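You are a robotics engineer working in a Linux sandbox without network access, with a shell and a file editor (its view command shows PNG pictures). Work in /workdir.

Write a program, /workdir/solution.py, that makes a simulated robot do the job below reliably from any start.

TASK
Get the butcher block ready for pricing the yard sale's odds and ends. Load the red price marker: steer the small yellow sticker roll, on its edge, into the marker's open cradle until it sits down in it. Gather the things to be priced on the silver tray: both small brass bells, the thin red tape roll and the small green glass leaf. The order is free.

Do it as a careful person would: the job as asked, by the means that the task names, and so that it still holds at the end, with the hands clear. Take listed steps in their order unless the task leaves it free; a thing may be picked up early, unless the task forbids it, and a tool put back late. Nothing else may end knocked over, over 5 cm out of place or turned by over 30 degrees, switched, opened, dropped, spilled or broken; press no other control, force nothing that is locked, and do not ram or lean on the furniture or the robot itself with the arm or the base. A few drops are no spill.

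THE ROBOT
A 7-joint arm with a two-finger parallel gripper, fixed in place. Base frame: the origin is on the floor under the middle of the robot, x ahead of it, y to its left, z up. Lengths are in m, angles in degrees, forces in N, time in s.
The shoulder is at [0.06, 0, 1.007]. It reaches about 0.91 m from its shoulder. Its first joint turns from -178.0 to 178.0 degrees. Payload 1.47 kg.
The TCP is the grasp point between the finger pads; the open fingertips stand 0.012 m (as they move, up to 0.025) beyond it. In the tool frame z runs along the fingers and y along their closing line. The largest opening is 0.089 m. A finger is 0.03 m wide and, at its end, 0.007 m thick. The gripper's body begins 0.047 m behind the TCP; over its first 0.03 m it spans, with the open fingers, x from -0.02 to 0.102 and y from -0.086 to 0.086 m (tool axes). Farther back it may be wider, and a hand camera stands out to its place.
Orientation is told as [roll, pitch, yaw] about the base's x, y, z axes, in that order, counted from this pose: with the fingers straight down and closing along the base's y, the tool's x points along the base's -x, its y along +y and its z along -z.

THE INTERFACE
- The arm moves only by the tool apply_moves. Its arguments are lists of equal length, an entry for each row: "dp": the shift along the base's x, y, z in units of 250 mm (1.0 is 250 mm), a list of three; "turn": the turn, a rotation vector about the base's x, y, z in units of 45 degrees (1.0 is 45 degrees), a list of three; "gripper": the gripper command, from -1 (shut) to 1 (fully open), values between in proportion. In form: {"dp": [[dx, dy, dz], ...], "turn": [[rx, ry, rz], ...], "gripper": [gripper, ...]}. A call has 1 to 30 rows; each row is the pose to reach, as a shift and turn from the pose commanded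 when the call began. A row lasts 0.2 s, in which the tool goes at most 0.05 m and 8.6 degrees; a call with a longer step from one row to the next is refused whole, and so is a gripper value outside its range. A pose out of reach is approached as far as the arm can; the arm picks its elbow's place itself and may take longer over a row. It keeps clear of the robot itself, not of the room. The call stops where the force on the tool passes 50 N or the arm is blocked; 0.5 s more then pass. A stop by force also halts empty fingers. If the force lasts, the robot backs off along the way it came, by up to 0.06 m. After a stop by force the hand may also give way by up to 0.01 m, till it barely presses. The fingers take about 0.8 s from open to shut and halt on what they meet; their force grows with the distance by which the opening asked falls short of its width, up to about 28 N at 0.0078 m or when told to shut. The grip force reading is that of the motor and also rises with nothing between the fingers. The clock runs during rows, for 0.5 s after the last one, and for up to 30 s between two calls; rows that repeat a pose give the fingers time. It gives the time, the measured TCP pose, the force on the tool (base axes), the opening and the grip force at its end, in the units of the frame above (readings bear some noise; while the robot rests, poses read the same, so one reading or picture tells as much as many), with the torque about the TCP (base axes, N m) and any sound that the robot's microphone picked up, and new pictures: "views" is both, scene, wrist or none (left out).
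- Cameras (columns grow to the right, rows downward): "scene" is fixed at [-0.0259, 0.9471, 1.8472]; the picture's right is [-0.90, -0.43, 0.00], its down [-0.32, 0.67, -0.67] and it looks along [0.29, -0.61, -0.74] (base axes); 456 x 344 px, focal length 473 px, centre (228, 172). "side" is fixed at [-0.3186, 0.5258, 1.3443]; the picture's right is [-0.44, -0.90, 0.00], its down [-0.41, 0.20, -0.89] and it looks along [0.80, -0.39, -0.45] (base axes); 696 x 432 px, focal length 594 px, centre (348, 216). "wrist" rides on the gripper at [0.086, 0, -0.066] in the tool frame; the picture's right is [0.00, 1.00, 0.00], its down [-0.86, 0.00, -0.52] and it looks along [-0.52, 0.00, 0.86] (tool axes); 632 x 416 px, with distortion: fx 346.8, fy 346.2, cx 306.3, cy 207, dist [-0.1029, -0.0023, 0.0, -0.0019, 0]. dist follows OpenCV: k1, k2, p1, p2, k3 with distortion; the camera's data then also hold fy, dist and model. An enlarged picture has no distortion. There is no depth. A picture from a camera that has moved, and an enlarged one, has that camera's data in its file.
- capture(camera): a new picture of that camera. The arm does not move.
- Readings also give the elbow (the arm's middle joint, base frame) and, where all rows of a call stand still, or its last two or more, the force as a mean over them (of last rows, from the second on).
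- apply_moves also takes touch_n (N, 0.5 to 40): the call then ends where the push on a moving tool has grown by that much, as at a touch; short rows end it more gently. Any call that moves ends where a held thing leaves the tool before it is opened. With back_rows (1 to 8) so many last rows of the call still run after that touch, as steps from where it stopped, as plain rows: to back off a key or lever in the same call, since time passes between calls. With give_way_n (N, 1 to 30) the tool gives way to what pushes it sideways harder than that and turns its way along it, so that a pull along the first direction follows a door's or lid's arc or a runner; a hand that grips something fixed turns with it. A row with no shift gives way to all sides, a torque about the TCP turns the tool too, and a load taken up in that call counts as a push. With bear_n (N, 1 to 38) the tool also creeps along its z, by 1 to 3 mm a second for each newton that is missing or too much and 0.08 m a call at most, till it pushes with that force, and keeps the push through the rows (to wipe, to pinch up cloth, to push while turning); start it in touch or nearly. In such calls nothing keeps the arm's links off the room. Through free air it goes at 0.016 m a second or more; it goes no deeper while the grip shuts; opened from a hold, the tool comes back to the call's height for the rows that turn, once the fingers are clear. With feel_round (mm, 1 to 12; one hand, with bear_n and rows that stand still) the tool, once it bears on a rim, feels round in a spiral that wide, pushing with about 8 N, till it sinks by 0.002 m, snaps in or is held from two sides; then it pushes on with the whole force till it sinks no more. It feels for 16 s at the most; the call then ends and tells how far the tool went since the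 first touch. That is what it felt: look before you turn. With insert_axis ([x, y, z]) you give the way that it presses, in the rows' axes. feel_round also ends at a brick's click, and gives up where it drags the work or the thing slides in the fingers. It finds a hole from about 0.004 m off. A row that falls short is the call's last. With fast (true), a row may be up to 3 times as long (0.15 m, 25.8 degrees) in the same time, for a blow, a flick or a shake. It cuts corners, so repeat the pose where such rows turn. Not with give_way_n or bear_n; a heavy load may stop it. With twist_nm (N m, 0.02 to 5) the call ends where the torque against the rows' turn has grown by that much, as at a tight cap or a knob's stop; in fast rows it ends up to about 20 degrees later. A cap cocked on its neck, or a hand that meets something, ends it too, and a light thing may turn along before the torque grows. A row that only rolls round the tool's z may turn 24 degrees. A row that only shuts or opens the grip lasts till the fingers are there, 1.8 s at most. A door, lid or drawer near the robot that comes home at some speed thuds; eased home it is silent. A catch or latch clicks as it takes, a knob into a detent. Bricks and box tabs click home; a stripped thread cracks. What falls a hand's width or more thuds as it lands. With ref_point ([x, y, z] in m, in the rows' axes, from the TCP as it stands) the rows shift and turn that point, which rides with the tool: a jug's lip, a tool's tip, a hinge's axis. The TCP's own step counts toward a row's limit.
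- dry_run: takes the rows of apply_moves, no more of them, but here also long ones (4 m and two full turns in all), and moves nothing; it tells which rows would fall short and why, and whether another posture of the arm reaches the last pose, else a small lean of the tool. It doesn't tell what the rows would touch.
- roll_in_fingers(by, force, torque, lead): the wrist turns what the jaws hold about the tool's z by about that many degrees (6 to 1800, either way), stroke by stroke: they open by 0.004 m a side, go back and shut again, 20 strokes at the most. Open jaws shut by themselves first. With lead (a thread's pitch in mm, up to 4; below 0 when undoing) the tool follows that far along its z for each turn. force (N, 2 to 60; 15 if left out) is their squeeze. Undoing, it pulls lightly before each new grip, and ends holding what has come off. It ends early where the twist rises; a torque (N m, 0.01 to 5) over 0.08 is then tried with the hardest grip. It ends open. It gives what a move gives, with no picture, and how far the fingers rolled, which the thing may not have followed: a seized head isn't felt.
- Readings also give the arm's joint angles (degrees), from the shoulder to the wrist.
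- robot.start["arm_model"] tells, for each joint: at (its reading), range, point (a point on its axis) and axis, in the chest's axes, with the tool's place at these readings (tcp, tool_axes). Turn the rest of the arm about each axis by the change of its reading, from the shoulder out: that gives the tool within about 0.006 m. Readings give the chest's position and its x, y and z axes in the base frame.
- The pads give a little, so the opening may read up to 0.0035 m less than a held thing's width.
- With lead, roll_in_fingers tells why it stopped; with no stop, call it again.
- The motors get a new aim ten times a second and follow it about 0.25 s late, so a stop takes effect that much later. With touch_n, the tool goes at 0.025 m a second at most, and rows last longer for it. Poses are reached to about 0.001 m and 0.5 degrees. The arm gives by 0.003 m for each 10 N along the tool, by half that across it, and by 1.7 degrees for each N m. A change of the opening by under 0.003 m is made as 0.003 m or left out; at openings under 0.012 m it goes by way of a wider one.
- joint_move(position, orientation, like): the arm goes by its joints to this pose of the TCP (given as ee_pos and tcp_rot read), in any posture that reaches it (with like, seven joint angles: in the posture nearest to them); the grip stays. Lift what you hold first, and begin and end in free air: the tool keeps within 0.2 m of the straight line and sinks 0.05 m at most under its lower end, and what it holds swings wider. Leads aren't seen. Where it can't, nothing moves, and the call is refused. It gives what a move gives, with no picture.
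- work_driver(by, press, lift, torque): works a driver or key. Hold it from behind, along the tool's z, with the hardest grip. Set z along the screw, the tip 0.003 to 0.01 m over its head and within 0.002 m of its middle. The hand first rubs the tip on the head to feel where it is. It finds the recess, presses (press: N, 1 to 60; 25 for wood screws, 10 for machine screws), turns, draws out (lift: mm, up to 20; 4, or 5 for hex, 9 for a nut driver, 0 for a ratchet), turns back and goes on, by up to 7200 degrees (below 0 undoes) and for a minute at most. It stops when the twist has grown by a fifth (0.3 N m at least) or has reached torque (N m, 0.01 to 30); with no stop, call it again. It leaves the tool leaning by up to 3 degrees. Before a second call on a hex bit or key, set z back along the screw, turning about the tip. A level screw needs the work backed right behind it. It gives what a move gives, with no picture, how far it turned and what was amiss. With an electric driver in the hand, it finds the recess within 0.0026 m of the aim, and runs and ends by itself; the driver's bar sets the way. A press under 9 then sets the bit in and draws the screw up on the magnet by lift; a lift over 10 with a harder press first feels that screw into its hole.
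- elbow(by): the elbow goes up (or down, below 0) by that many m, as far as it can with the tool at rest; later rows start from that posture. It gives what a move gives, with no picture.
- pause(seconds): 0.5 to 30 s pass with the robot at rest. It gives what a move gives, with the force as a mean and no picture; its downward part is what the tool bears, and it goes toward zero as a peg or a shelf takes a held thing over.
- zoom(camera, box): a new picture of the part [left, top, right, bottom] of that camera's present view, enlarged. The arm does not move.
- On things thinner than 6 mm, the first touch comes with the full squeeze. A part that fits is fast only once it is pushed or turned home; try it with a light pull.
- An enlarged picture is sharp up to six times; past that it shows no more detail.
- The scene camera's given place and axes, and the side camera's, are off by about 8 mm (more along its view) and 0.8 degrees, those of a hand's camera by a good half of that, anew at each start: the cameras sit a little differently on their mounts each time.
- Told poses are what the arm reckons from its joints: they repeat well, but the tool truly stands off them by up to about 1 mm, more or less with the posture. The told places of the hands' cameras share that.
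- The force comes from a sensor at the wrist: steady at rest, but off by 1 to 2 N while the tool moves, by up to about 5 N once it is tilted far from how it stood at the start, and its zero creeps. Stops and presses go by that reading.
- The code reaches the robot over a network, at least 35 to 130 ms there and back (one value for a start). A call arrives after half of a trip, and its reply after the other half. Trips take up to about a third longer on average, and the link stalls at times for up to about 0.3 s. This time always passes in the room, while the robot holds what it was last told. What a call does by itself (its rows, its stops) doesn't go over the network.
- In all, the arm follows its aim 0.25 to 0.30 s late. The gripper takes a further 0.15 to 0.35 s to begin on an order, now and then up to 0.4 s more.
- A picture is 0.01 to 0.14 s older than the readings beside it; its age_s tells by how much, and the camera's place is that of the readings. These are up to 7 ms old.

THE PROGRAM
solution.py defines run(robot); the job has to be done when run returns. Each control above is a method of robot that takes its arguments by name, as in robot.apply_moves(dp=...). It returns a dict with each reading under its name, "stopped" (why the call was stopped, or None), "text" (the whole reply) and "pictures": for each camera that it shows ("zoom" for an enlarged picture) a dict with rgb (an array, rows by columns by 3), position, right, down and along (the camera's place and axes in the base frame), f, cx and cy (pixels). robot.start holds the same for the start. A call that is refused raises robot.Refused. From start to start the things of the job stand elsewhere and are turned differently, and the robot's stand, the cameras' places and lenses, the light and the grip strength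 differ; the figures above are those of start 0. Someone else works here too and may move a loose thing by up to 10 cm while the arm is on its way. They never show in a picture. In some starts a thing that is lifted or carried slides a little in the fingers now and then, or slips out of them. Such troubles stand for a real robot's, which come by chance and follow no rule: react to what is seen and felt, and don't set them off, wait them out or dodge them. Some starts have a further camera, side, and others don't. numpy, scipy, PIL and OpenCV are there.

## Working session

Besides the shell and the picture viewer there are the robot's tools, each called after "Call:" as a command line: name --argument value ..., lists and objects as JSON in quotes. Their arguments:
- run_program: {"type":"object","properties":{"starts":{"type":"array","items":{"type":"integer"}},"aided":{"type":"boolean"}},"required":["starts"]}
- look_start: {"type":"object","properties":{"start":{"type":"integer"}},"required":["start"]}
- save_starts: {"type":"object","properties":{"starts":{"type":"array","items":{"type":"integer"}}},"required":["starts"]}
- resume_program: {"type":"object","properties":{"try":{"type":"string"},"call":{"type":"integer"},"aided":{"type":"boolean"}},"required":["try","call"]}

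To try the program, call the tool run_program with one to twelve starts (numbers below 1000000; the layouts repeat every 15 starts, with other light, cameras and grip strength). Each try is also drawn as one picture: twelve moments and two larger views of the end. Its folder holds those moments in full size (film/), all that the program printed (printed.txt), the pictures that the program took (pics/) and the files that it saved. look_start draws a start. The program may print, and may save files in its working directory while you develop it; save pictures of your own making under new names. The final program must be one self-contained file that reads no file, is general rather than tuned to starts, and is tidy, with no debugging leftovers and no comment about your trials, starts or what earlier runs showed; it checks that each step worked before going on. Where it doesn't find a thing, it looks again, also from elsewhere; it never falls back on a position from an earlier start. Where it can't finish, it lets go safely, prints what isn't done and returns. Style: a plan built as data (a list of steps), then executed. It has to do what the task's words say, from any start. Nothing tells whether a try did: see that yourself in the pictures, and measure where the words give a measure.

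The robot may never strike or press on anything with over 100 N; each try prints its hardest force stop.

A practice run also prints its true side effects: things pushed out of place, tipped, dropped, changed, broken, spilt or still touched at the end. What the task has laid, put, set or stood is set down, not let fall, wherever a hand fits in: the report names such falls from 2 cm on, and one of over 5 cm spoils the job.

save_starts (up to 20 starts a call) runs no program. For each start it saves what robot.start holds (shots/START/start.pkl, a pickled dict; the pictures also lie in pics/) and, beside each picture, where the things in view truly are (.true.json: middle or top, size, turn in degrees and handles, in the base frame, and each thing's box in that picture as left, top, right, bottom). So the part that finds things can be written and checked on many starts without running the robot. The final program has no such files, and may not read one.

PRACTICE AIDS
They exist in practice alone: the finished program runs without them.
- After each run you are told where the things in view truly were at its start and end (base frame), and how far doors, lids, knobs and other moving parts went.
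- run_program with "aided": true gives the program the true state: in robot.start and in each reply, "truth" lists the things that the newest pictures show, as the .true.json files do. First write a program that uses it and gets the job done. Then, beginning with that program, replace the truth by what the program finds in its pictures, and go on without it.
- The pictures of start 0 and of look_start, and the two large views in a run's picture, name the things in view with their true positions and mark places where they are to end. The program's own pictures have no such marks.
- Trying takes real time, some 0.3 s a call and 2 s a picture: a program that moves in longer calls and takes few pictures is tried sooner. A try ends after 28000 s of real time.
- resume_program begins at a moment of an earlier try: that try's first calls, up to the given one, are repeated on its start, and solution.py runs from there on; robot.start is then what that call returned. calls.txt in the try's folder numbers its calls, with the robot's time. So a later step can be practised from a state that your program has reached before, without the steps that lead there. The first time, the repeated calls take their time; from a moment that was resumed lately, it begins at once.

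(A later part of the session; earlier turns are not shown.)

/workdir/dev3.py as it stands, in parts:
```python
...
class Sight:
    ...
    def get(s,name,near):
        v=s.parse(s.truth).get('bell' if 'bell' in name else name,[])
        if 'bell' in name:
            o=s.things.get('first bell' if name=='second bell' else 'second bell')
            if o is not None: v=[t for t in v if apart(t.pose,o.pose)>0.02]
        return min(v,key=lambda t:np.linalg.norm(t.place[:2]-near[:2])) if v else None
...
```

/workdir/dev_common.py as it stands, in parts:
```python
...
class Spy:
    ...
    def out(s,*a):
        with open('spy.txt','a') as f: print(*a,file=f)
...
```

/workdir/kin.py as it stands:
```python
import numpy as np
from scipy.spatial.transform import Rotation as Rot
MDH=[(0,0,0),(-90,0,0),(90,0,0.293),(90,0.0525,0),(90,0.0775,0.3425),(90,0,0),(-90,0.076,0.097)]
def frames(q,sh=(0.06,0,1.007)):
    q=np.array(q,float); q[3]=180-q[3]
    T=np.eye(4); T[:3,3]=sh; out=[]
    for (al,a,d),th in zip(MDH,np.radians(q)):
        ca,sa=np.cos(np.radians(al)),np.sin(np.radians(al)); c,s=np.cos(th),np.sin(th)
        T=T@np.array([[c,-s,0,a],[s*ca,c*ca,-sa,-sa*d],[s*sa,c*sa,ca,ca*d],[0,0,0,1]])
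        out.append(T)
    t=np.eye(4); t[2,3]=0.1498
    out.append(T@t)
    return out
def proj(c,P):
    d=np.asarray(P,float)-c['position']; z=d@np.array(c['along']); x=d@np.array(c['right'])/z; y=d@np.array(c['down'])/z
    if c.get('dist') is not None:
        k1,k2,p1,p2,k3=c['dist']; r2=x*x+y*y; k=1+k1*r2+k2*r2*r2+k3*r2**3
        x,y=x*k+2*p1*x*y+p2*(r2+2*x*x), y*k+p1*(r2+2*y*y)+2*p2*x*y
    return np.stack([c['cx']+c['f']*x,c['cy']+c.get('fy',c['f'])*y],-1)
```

```bash
cd /workdir && cat > data.py <<'E'
import pickle,glob,numpy as np,os
from scipy.spatial.transform import Rotation as R
def load(d):
    """list of dicts: call index, camera name, picture, tool pose, opening, held, truth"""
    L=pickle.load(open(d+'/log.pkl','rb')); out=[]; last=None
    for i,(n,k,r) in enumerate(L):
        if 'ee_pos' in r: last=r
        for cam,p in (r.get('pictures') or {}).items():
            M=np.eye(4); M[:3,:3]=R.from_euler('xyz',last['tcp_rot'],degrees=True).as_matrix()@np.diag([-1,1,-1]); M[:3,3]=last['ee_pos']
            out.append(dict(i=i,cam=cam,p=p,tool=M,opening=last['opening'],held=last['grasp_force']>15,truth=r.get('truth',[])))
    return out
RUNS=sorted(glob.glob('runs/009_*')+glob.glob('runs/010_*'))
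E
python3 - <<'E'
from data import *
import cv2
from kin import proj
HE=pickle.load(open('handeye.pkl','rb')); ims=[]
def fix(p,X):
    c=dict(p); Rm=np.array([c['right'],c['down'],c['along']]).T; c['position']=c['position']+Rm@X[:3]; Rm=Rm@R.from_rotvec(X[3:]).as_matrix(); c['right'],c['down'],c['along']=Rm.T; return c
for d in (RUNS[5],RUNS[6],RUNS[11]):
    D=[v for v in load(d) if v['cam']=='wrist']; V=D[:5]
    im=np.max([cv2.GaussianBlur(v['p']['rgb'],(0,0),0.7) for v in V],axis=0)[...,::-1]; k=2.4
    im=cv2.resize(np.clip(im*1.6,0,255).astype(np.uint8),None,fx=k,fy=k,interpolation=cv2.INTER_CUBIC); c=fix(V[0]['p'],HE[d]); T=V[0]['tool']
    w=V[0]['opening']/2; tip=np.sqrt(0.055**2-(w-0.0089)**2)-0.030
    for s in (-1,1):
        for l in ([(.015,s*w,tip-.04),(.015,s*w,tip),(-.015,s*w,tip),(-.015,s*w,tip-.04)],[(.015,s*w,tip),(.015,s*(w+.007),tip),(.015,s*(w+.007),tip-.04)]):
            P=np.array(l)@T[:3,:3].T+T[:3,3]; P=np.concatenate([np.linspace(a,b,6) for a,b in zip(P,P[1:])])
            cv2.polylines(im,[np.round((proj(c,P)*k-0.5)*16).astype(np.int32)],False,(255,255,0),1,cv2.LINE_AA,4)
    ims.append(im[int(245*k):])
cv2.imwrite('v/a.png',np.vstack(ims))
E
```

```text
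(no output)
```

View /workdir/v/a.png

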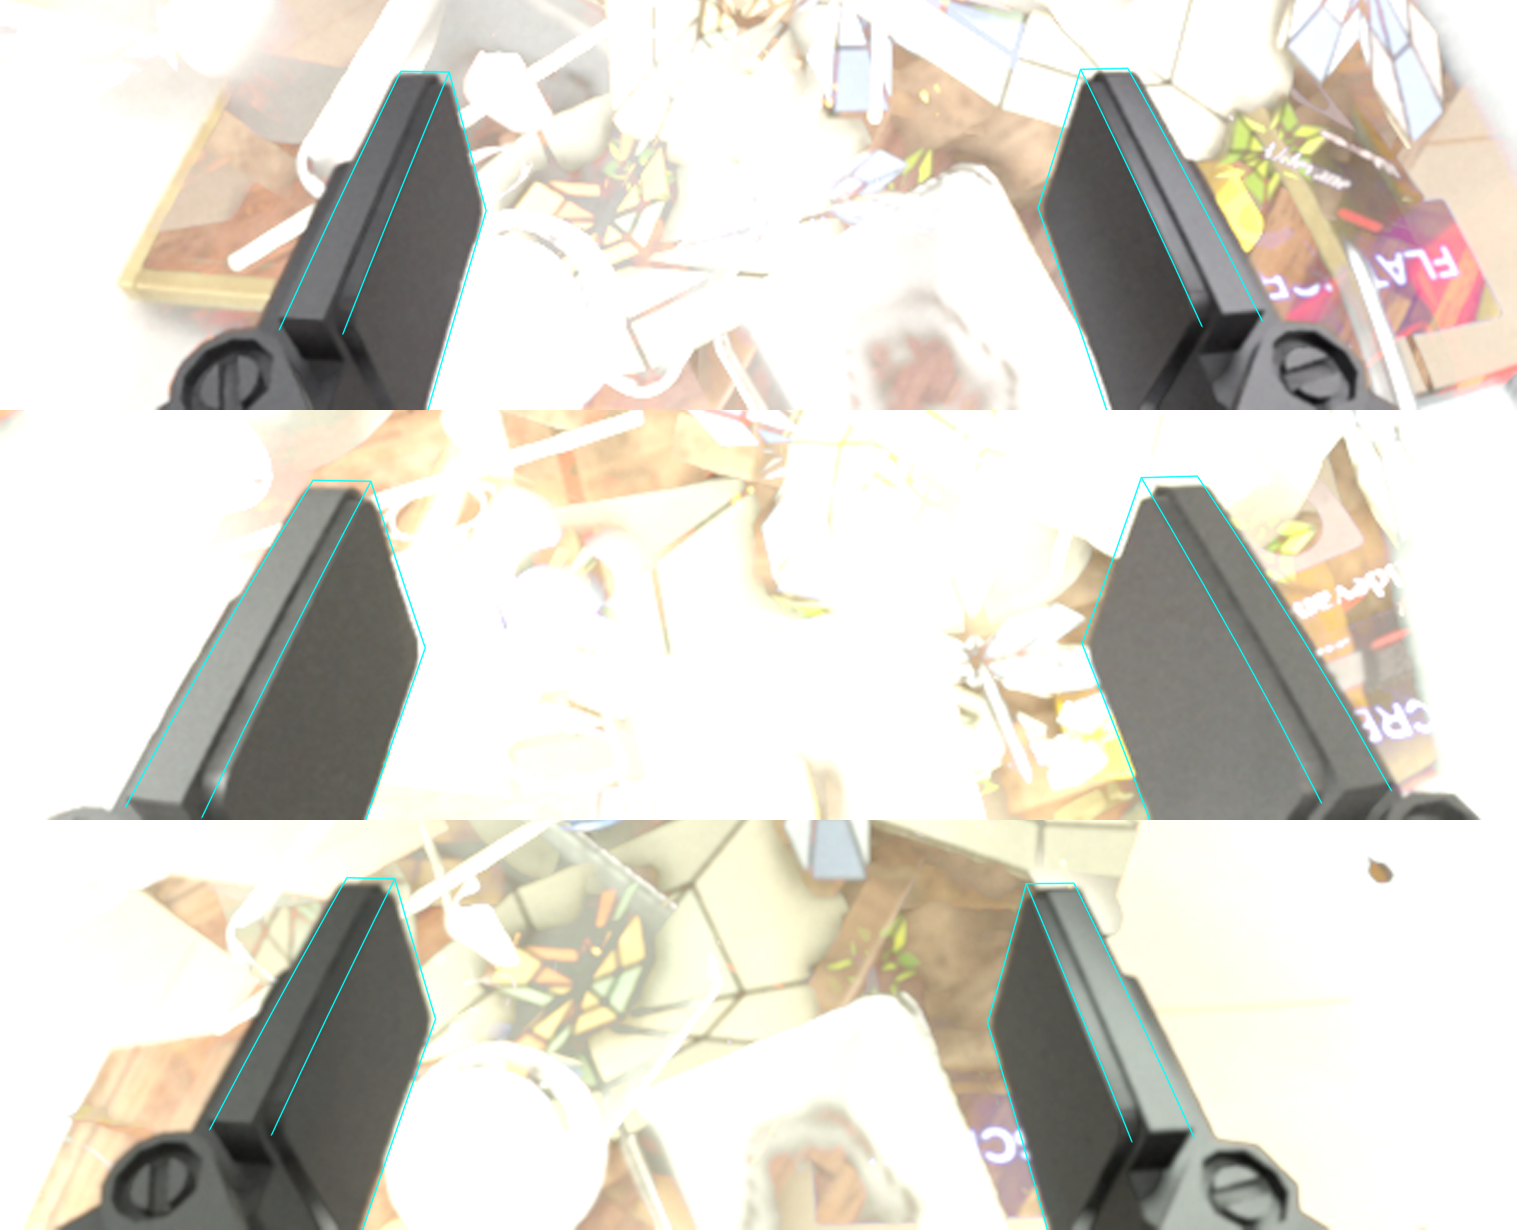

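```bash
cd /workdir && cat > t11.py <<'E'
from data import *
import cv2
from kin import proj
np.set_printoptions(precision=2,suppress=True,linewidth=220)
HE=pickle.load(open('handeye.pkl','rb'))
def fix(p,X):
    c=dict(p); Rm=np.array([c['right'],c['down'],c['along']]).T; c['position']=c['position']+Rm@X[:3]; Rm=Rm@R.from_rotvec(X[3:]).as_matrix(); c['right'],c['down'],c['along']=Rm.T; return c
rng=np.random.default_rng(0); ALL={}
def disc(r0,r1,z,n=150): a=rng.uniform(0,7,n); r=np.sqrt(rng.uniform(r0**2,r1**2,n)); return np.c_[r*np.cos(a),r*np.sin(a),np.full(n,z)]
def rect(x0,x1,y0,y1,z,n=150): return np.c_[rng.uniform(x0,x1,n),rng.uniform(y0,y1,n),np.full(n,z)]
S={'wavy table lamp':('lamp',disc(.03,.07,-.325)),'clock box':('carton',rect(-.06,.06,-.03,.03,.02)),'price marker cradle':('marker',rect(-.04,.04,-.03,.03,0)),'silver tray':('tray',rect(-.1,.1,-.07,.07,0)),
'price sticker roll':('roll',rect(-.01,.01,-.01,.01,.02)),'electrical tape roll':('tape',disc(.037,.042,.006)),'leaf suncatcher':('leaf',disc(0,.013,.002)),'small brass bell':('bell',disc(0,.009,-.003)),'stained glass panel':('panel',rect(-.1,.1,-.03,.03,0))}
for d in RUNS:
    D=[v for v in load(d) if v['cam']=='wrist' and not v['held']]; acc={}
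    lamp=np.array([t for v in load(d) for t in v['truth'] if t['name']=='wavy table lamp'][0]['centre']); ly=[t for v in load(d) for t in v['truth'] if t['name']=='wavy table lamp'][0]['yaw']
    for v in D:
        c=fix(v['p'],HE[d]); L=np.log(cv2.GaussianBlur(v['p']['rgb'].astype(np.float32),(0,0),1.2)+8)
        F=np.dstack([L[...,0]-L[...,1],L[...,1]-L[...,2],L[...,1]])
        items=[(S[t['name']][0],np.array(t.get('centre',t.get('top')))+R.from_euler('z',t['yaw'],degrees=True).apply(S[t['name']][1])) for t in v['truth'] if t['name'] in S]
        items.append(('wood',lamp+R.from_euler('z',ly,degrees=True).apply(np.r_[rect(.09,.28,.24,.31,-.335),rect(-.17,-.09,-.06,.04,-.335),rect(-.05,.02,.12,.18,-.335)])))
        for n,P in items:
            uv=proj(c,P).astype(int); ok=(uv>0).all(1)&(uv[:,0]<631)&(uv[:,1]<260)&((P-c['position'])@c['along']>0.6*np.linalg.norm(P-c['position'],axis=1))
            if ok.sum()>30: acc.setdefault(n,[]).append(F[uv[ok,1],uv[ok,0]])
    w=np.median(np.concatenate(acc['wood']),axis=0)
    print(d[-2:],'wood',w,' '.join('%s%s'%(n,np.median(np.concatenate(acc[n]),axis=0)-w) for n in ('lamp','bell','leaf','roll','carton')))
    for n in acc: ALL.setdefault(n,[]).append(np.concatenate(acc[n])-w)
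for n in ALL:
    A=np.concatenate(ALL[n]); print('%7s'%n,*[np.percentile(A[:,i],[5,20,50,80,95]) for i in range(3)])
E
python3 t11.py
```

```text
17 wood [0.05 0.14 4.64] lamp[-0.11 -0.1   0.36] bell[ 0.04  0.27 -0.09] leaf[-0.14  0.26  0.14] roll[-0.02  0.71  0.6 ] carton[-0.05 -0.16 -0.45]
18 wood [0.09 0.13 4.89] lamp[-0.11 -0.09  0.31] bell[ 0.02  0.25 -0.06] leaf[-0.14  0.29  0.13] roll[-0.06  0.63  0.66] carton[-0.   -0.15 -0.63]
24 wood [0.08 0.11 4.54] lamp[-0.11 -0.11  0.22] bell[ 0.03  0.24 -0.14] leaf[-0.15  0.28  0.03] roll[-0.03  0.71  0.69] carton[ 0.   -0.16 -0.63]
29 wood [0.09 0.15 4.69] lamp[-0.11 -0.1   0.33] bell[ 0.03  0.25 -0.18] leaf[-0.15  0.26  0.18] roll[-0.03  0.69  0.7 ] carton[-0.04 -0.17 -0.44]
30 wood [0.17 0.24 4.73] lamp[-0.12 -0.09  0.28] bell[ 0.04  0.28 -0.24] leaf[-0.15  0.29  0.08] roll[-0.03  0.72  0.55] carton[ 0.01 -0.16 -0.78]
31 wood [0.14 0.15 4.72] lamp[-0.11 -0.09  0.28] bell[ 0.03  0.27 -0.15] leaf[-0.14  0.27  0.25] roll[-0.02  0.68  0.62] carton[-0.02 -0.16 -0.64]
34 wood [0.12 0.2  4.89] lamp[-0.11 -0.09  0.36] bell[ 0.03  0.27 -0.1 ] leaf[-0.14  0.3   0.14] roll[-0.07  0.68  0.62] carton[ 0.01 -0.15 -0.77]
35 wood [0.15 0.17 4.29] lamp[-0.12 -0.09  0.32] bell[ 0.02  0.27 -0.08] leaf[-0.15  0.31  0.24] roll[-0.03  0.7   0.69] carton[ 0.01 -0.16 -0.6 ]
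36 wood [0.13 0.17 4.76] lamp[-0.11 -0.09  0.26] bell[ 0.03  0.27 -0.14] leaf[-0.14  0.28  0.13] roll[-0.02  0.71  0.56] carton[-0.03 -0.15 -0.57]
37 wood [0.12 0.18 4.72] lamp[-0.12 -0.1   0.33] bell[ 0.02  0.26 -0.09] leaf[-0.15  0.27  0.14] roll[-0.04  0.68  0.63] carton[-0.05 -0.17 -0.39]
38 wood [0.06 0.08 4.96] lamp[-0.1  -0.09  0.28] bell[ 0.03  0.26 -0.08] leaf[-0.13  0.27  0.2 ] roll[-0.06  0.63  0.61] carton[-0.02 -0.15 -0.62]
40 wood [0.12 0.21 4.58] lamp[-0.11 -0.09  0.32] bell[0.02 0.26 0.04] leaf[-0.14  0.29  0.18] roll[-0.02  0.69  0.63] carton[-0.03 -0.16 -0.53]
41 wood [0.16 0.24 4.69] lamp[-0.1  -0.08  0.3 ] bell[0.02 0.26 0.06] leaf[-0.14  0.29  0.1 ] roll[-0.03  0.69  0.61] carton[-0.02 -0.16 -0.52]
42 wood [0.11 0.16 4.62] lamp[-0.11 -0.09  0.26] bell[ 0.04  0.28 -0.14] leaf[-0.13  0.28  0.05] roll[-0.01  0.71  0.49] carton[-0.04 -0.16 -0.61]
43 wood [0.12 0.15 4.75] lamp[-0.11 -0.09  0.34] bell[ 0.03  0.25 -0.06] leaf[-0.15  0.27  0.05] roll[-0.02  0.69  0.63] carton[-0.06 -0.16 -0.42]
51 wood [0.11 0.14 4.74] lamp[-0.1  -0.08  0.26] bell[ 0.04  0.28 -0.22] leaf[-0.14  0.32  0.09] roll[-0.01  0.68  0.53] carton[ 0.   -0.14 -0.65]
   roll [-0.07 -0.04 -0.03 -0.02 -0.  ] [0.6  0.66 0.69 0.72 0.75] [0.41 0.54 0.62 0.7  0.77]
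 marker [-0.06  0.11  0.54  0.62  0.69] [-0.1  -0.01  0.05  0.36  0.72] [-1.21 -0.82 -0.41  0.06  0.74]
   tape [0.15 0.4  0.68 0.81 0.91] [-0.15 -0.12 -0.1  -0.07 -0.04] [-0.77 -0.63 -0.45 -0.13  0.17]
   tray [-0.14 -0.13 -0.12 -0.09  0.05] [-0.15 -0.13 -0.11 -0.08  0.19] [-0.3   0.04  0.27  0.49  0.78]
   lamp [-0.13 -0.12 -0.11 -0.1  -0.06] [-0.14 -0.11 -0.09 -0.08 -0.06] [-0.21  0.15  0.3   0.46  0.75]
   wood [-0.04 -0.02  0.    0.02  0.03] [-0.09 -0.02  0.    0.02  0.04] [-0.4  -0.19  0.    0.17  0.31]
   bell [-0.04  0.    0.03  0.06  0.1 ] [0.08 0.21 0.26 0.3  0.35] [-0.67 -0.42 -0.11  0.23  0.54]
 carton [-0.09 -0.07 -0.02  0.05  0.18] [-0.19 -0.18 -0.16 -0.14 -0.11] [-0.91 -0.8  -0.53 -0.1   0.16]
   leaf [-0.19 -0.16 -0.14 -0.12 -0.1 ] [0.06 0.19 0.28 0.37 0.45] [-0.27 -0.06  0.14  0.32  0.49]
  panel [-0.16 -0.13 -0.11 -0.05  0.04] [-0.09 -0.08 -0.06  0.03  0.13] [-0.08  0.21  0.45  0.58  0.68]/workdir/t11.py:22: RuntimeWarning: invalid value encountered in cast
  uv=proj(c,P).astype(int); ok=(uv>0).all(1)&(uv[:,0]<631)&(uv[:,1]<260)&((P-c['position'])@c['along']>0.6*np.linalg.norm(P-c['position'],axis=1))
```

```bash
cd /workdir && cat > t12.py <<'E'
from data import *
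import cv2
from kin import proj
HE=pickle.load(open('handeye.pkl','rb'))
def fix(p,X):
    c=dict(p); Rm=np.array([c['right'],c['down'],c['along']]).T; c['position']=c['position']+Rm@X[:3]; Rm=Rm@R.from_rotvec(X[3:]).as_matrix(); c['right'],c['down'],c['along']=Rm.T; return c
DATA={d:[v for v in load(d) if v['cam']=='wrist'] for d in RUNS}
def avg(name,dz,half,dmax,cond=lambda t,v:True,step=0.01):
    g=np.linspace(-half,half,500); X,Y=np.meshgrid(g,-g); S=[]
    for d in RUNS:
        for v in DATA[d]:
            for t in v['truth']:
                if t['name']!=name or not cond(t,v): continue
                p=np.array(t.get('centre',t.get('top'))); c=fix(v['p'],HE[d])
                if np.linalg.norm(p-c['position'])>dmax: continue
                P=p+R.from_euler('z',t['yaw'],degrees=True).apply(np.c_[X.ravel(),Y.ravel(),np.full(X.size,dz)])
                uv=(proj(c,P)-0.5).astype(np.float32).reshape(500,500,2); im=cv2.remap(v['p']['rgb'].astype(np.float32),uv,None,cv2.INTER_LINEAR,borderValue=(np.nan,)*3); im[uv[...,1]>265]=np.nan; S.append(im)
    im=np.nan_to_num(np.nanmedian(S,axis=0)); im=np.clip(im*1.25,0,255).astype(np.uint8)[...,::-1].copy()
    o=im.copy()
    for k in np.arange(-20,21)*step:
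        u=int(round((k+half)/(2*half)*499)); col=(0,0,255) if abs(k)<1e-6 else (255,255,0); cv2.line(o,(u,0),(u,499),col); cv2.line(o,(0,u),(499,u),col)
    im=cv2.addWeighted(im,0.7,o,0.3,0); cv2.putText(im,'%s n%d'%(name,len(S)),(4,16),0,0.5,(255,255,255),1); return im
nh=lambda t,v: not v['held']
ims=[avg('leaf suncatcher',0.002,0.05,0.25,lambda t,v:not v['held'] and t['centre'][1]<0.02 and abs(t['yaw']-30)<2),
avg('price marker cradle',0.018,0.06,0.3,lambda t,v:not v['held'] and [u for u in v['truth'] if 'sticker' in u['name'] and u['centre'][2]<0.85]),
avg('price marker',0.038,0.11,0.5,nh),avg('electrical tape roll',0.006,0.07,0.3,lambda t,v:not v['held'] and t['centre'][2]>0.88),avg('silver tray',0.006,0.13,0.45,lambda t,v:not v['held'] and v['i']<30,0.02),avg('wavy table lamp',-0.33,0.1,0.9,nh)]
cv2.imwrite('v/a.png',np.vstack([np.hstack(ims[:3]),np.hstack(ims[3:])]))
E
python3 t12.py 2>&1 | grep -v Warn | head -5
```

```text
  im=np.nan_to_num(np.nanmedian(S,axis=0)); im=np.clip(im*1.25,0,255).astype(np.uint8)[...,::-1].copy()
  uv=(proj(c,P)-0.5).astype(np.float32).reshape(500,500,2); im=cv2.remap(v['p']['rgb'].astype(np.float32),uv,None,cv2.INTER_LINEAR,borderValue=(np.nan,)*3); im[uv[...,1]>265]=np.nan; S.append(im)
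```

View /workdir/v/a.png

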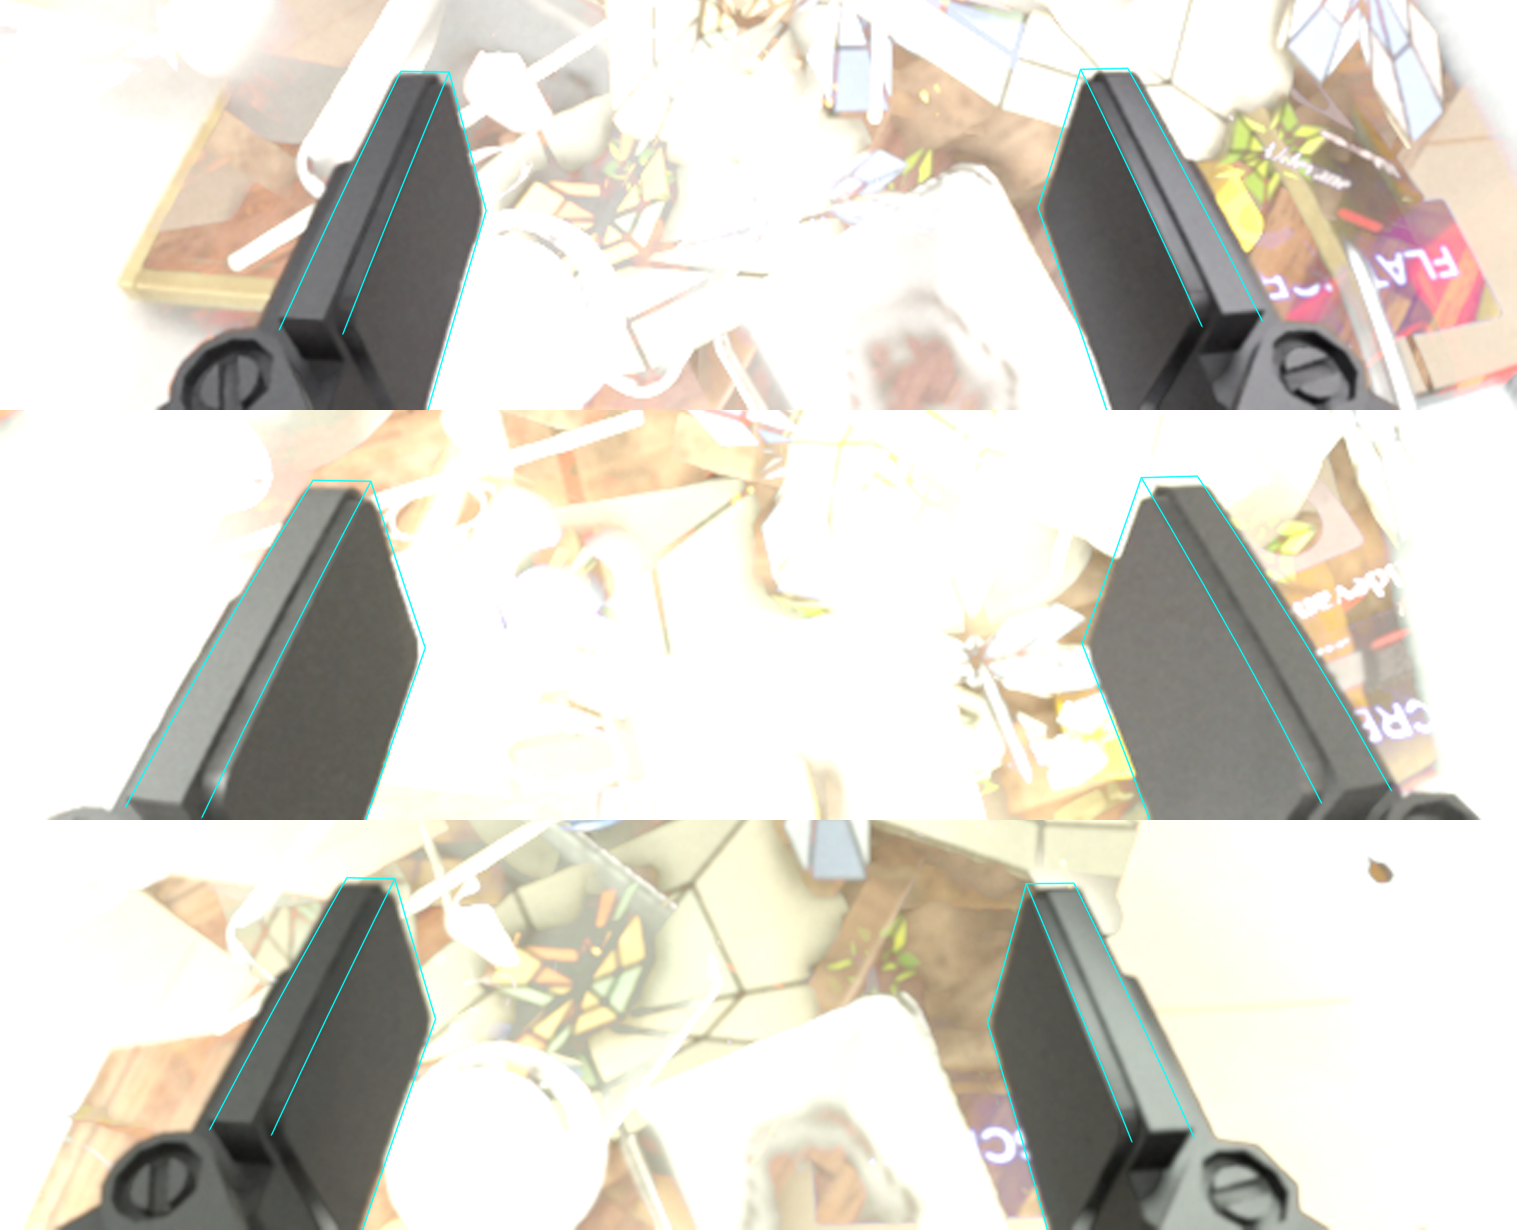

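```bash
cd /workdir && sed -i 's/np.nanmedian(S,axis=0)/np.nanmedian(S[::1+len(S)\/\/40],axis=0)/; s/; S.append(im)/; S.append(im.astype(np.float16))/; s/im=np.nan_to_num(np.nanmedian(\(.*\),axis=0))/im=np.nan_to_num(np.nanmedian(np.array(\1,np.float32),axis=0))/' t12.py; python3 -W ignore t12.py; echo rc $?; free -g | head -2
```

```text
rc 0
               total        used        free      shared  buff/cache   available
Mem:               3           0           3           0           0           3
```

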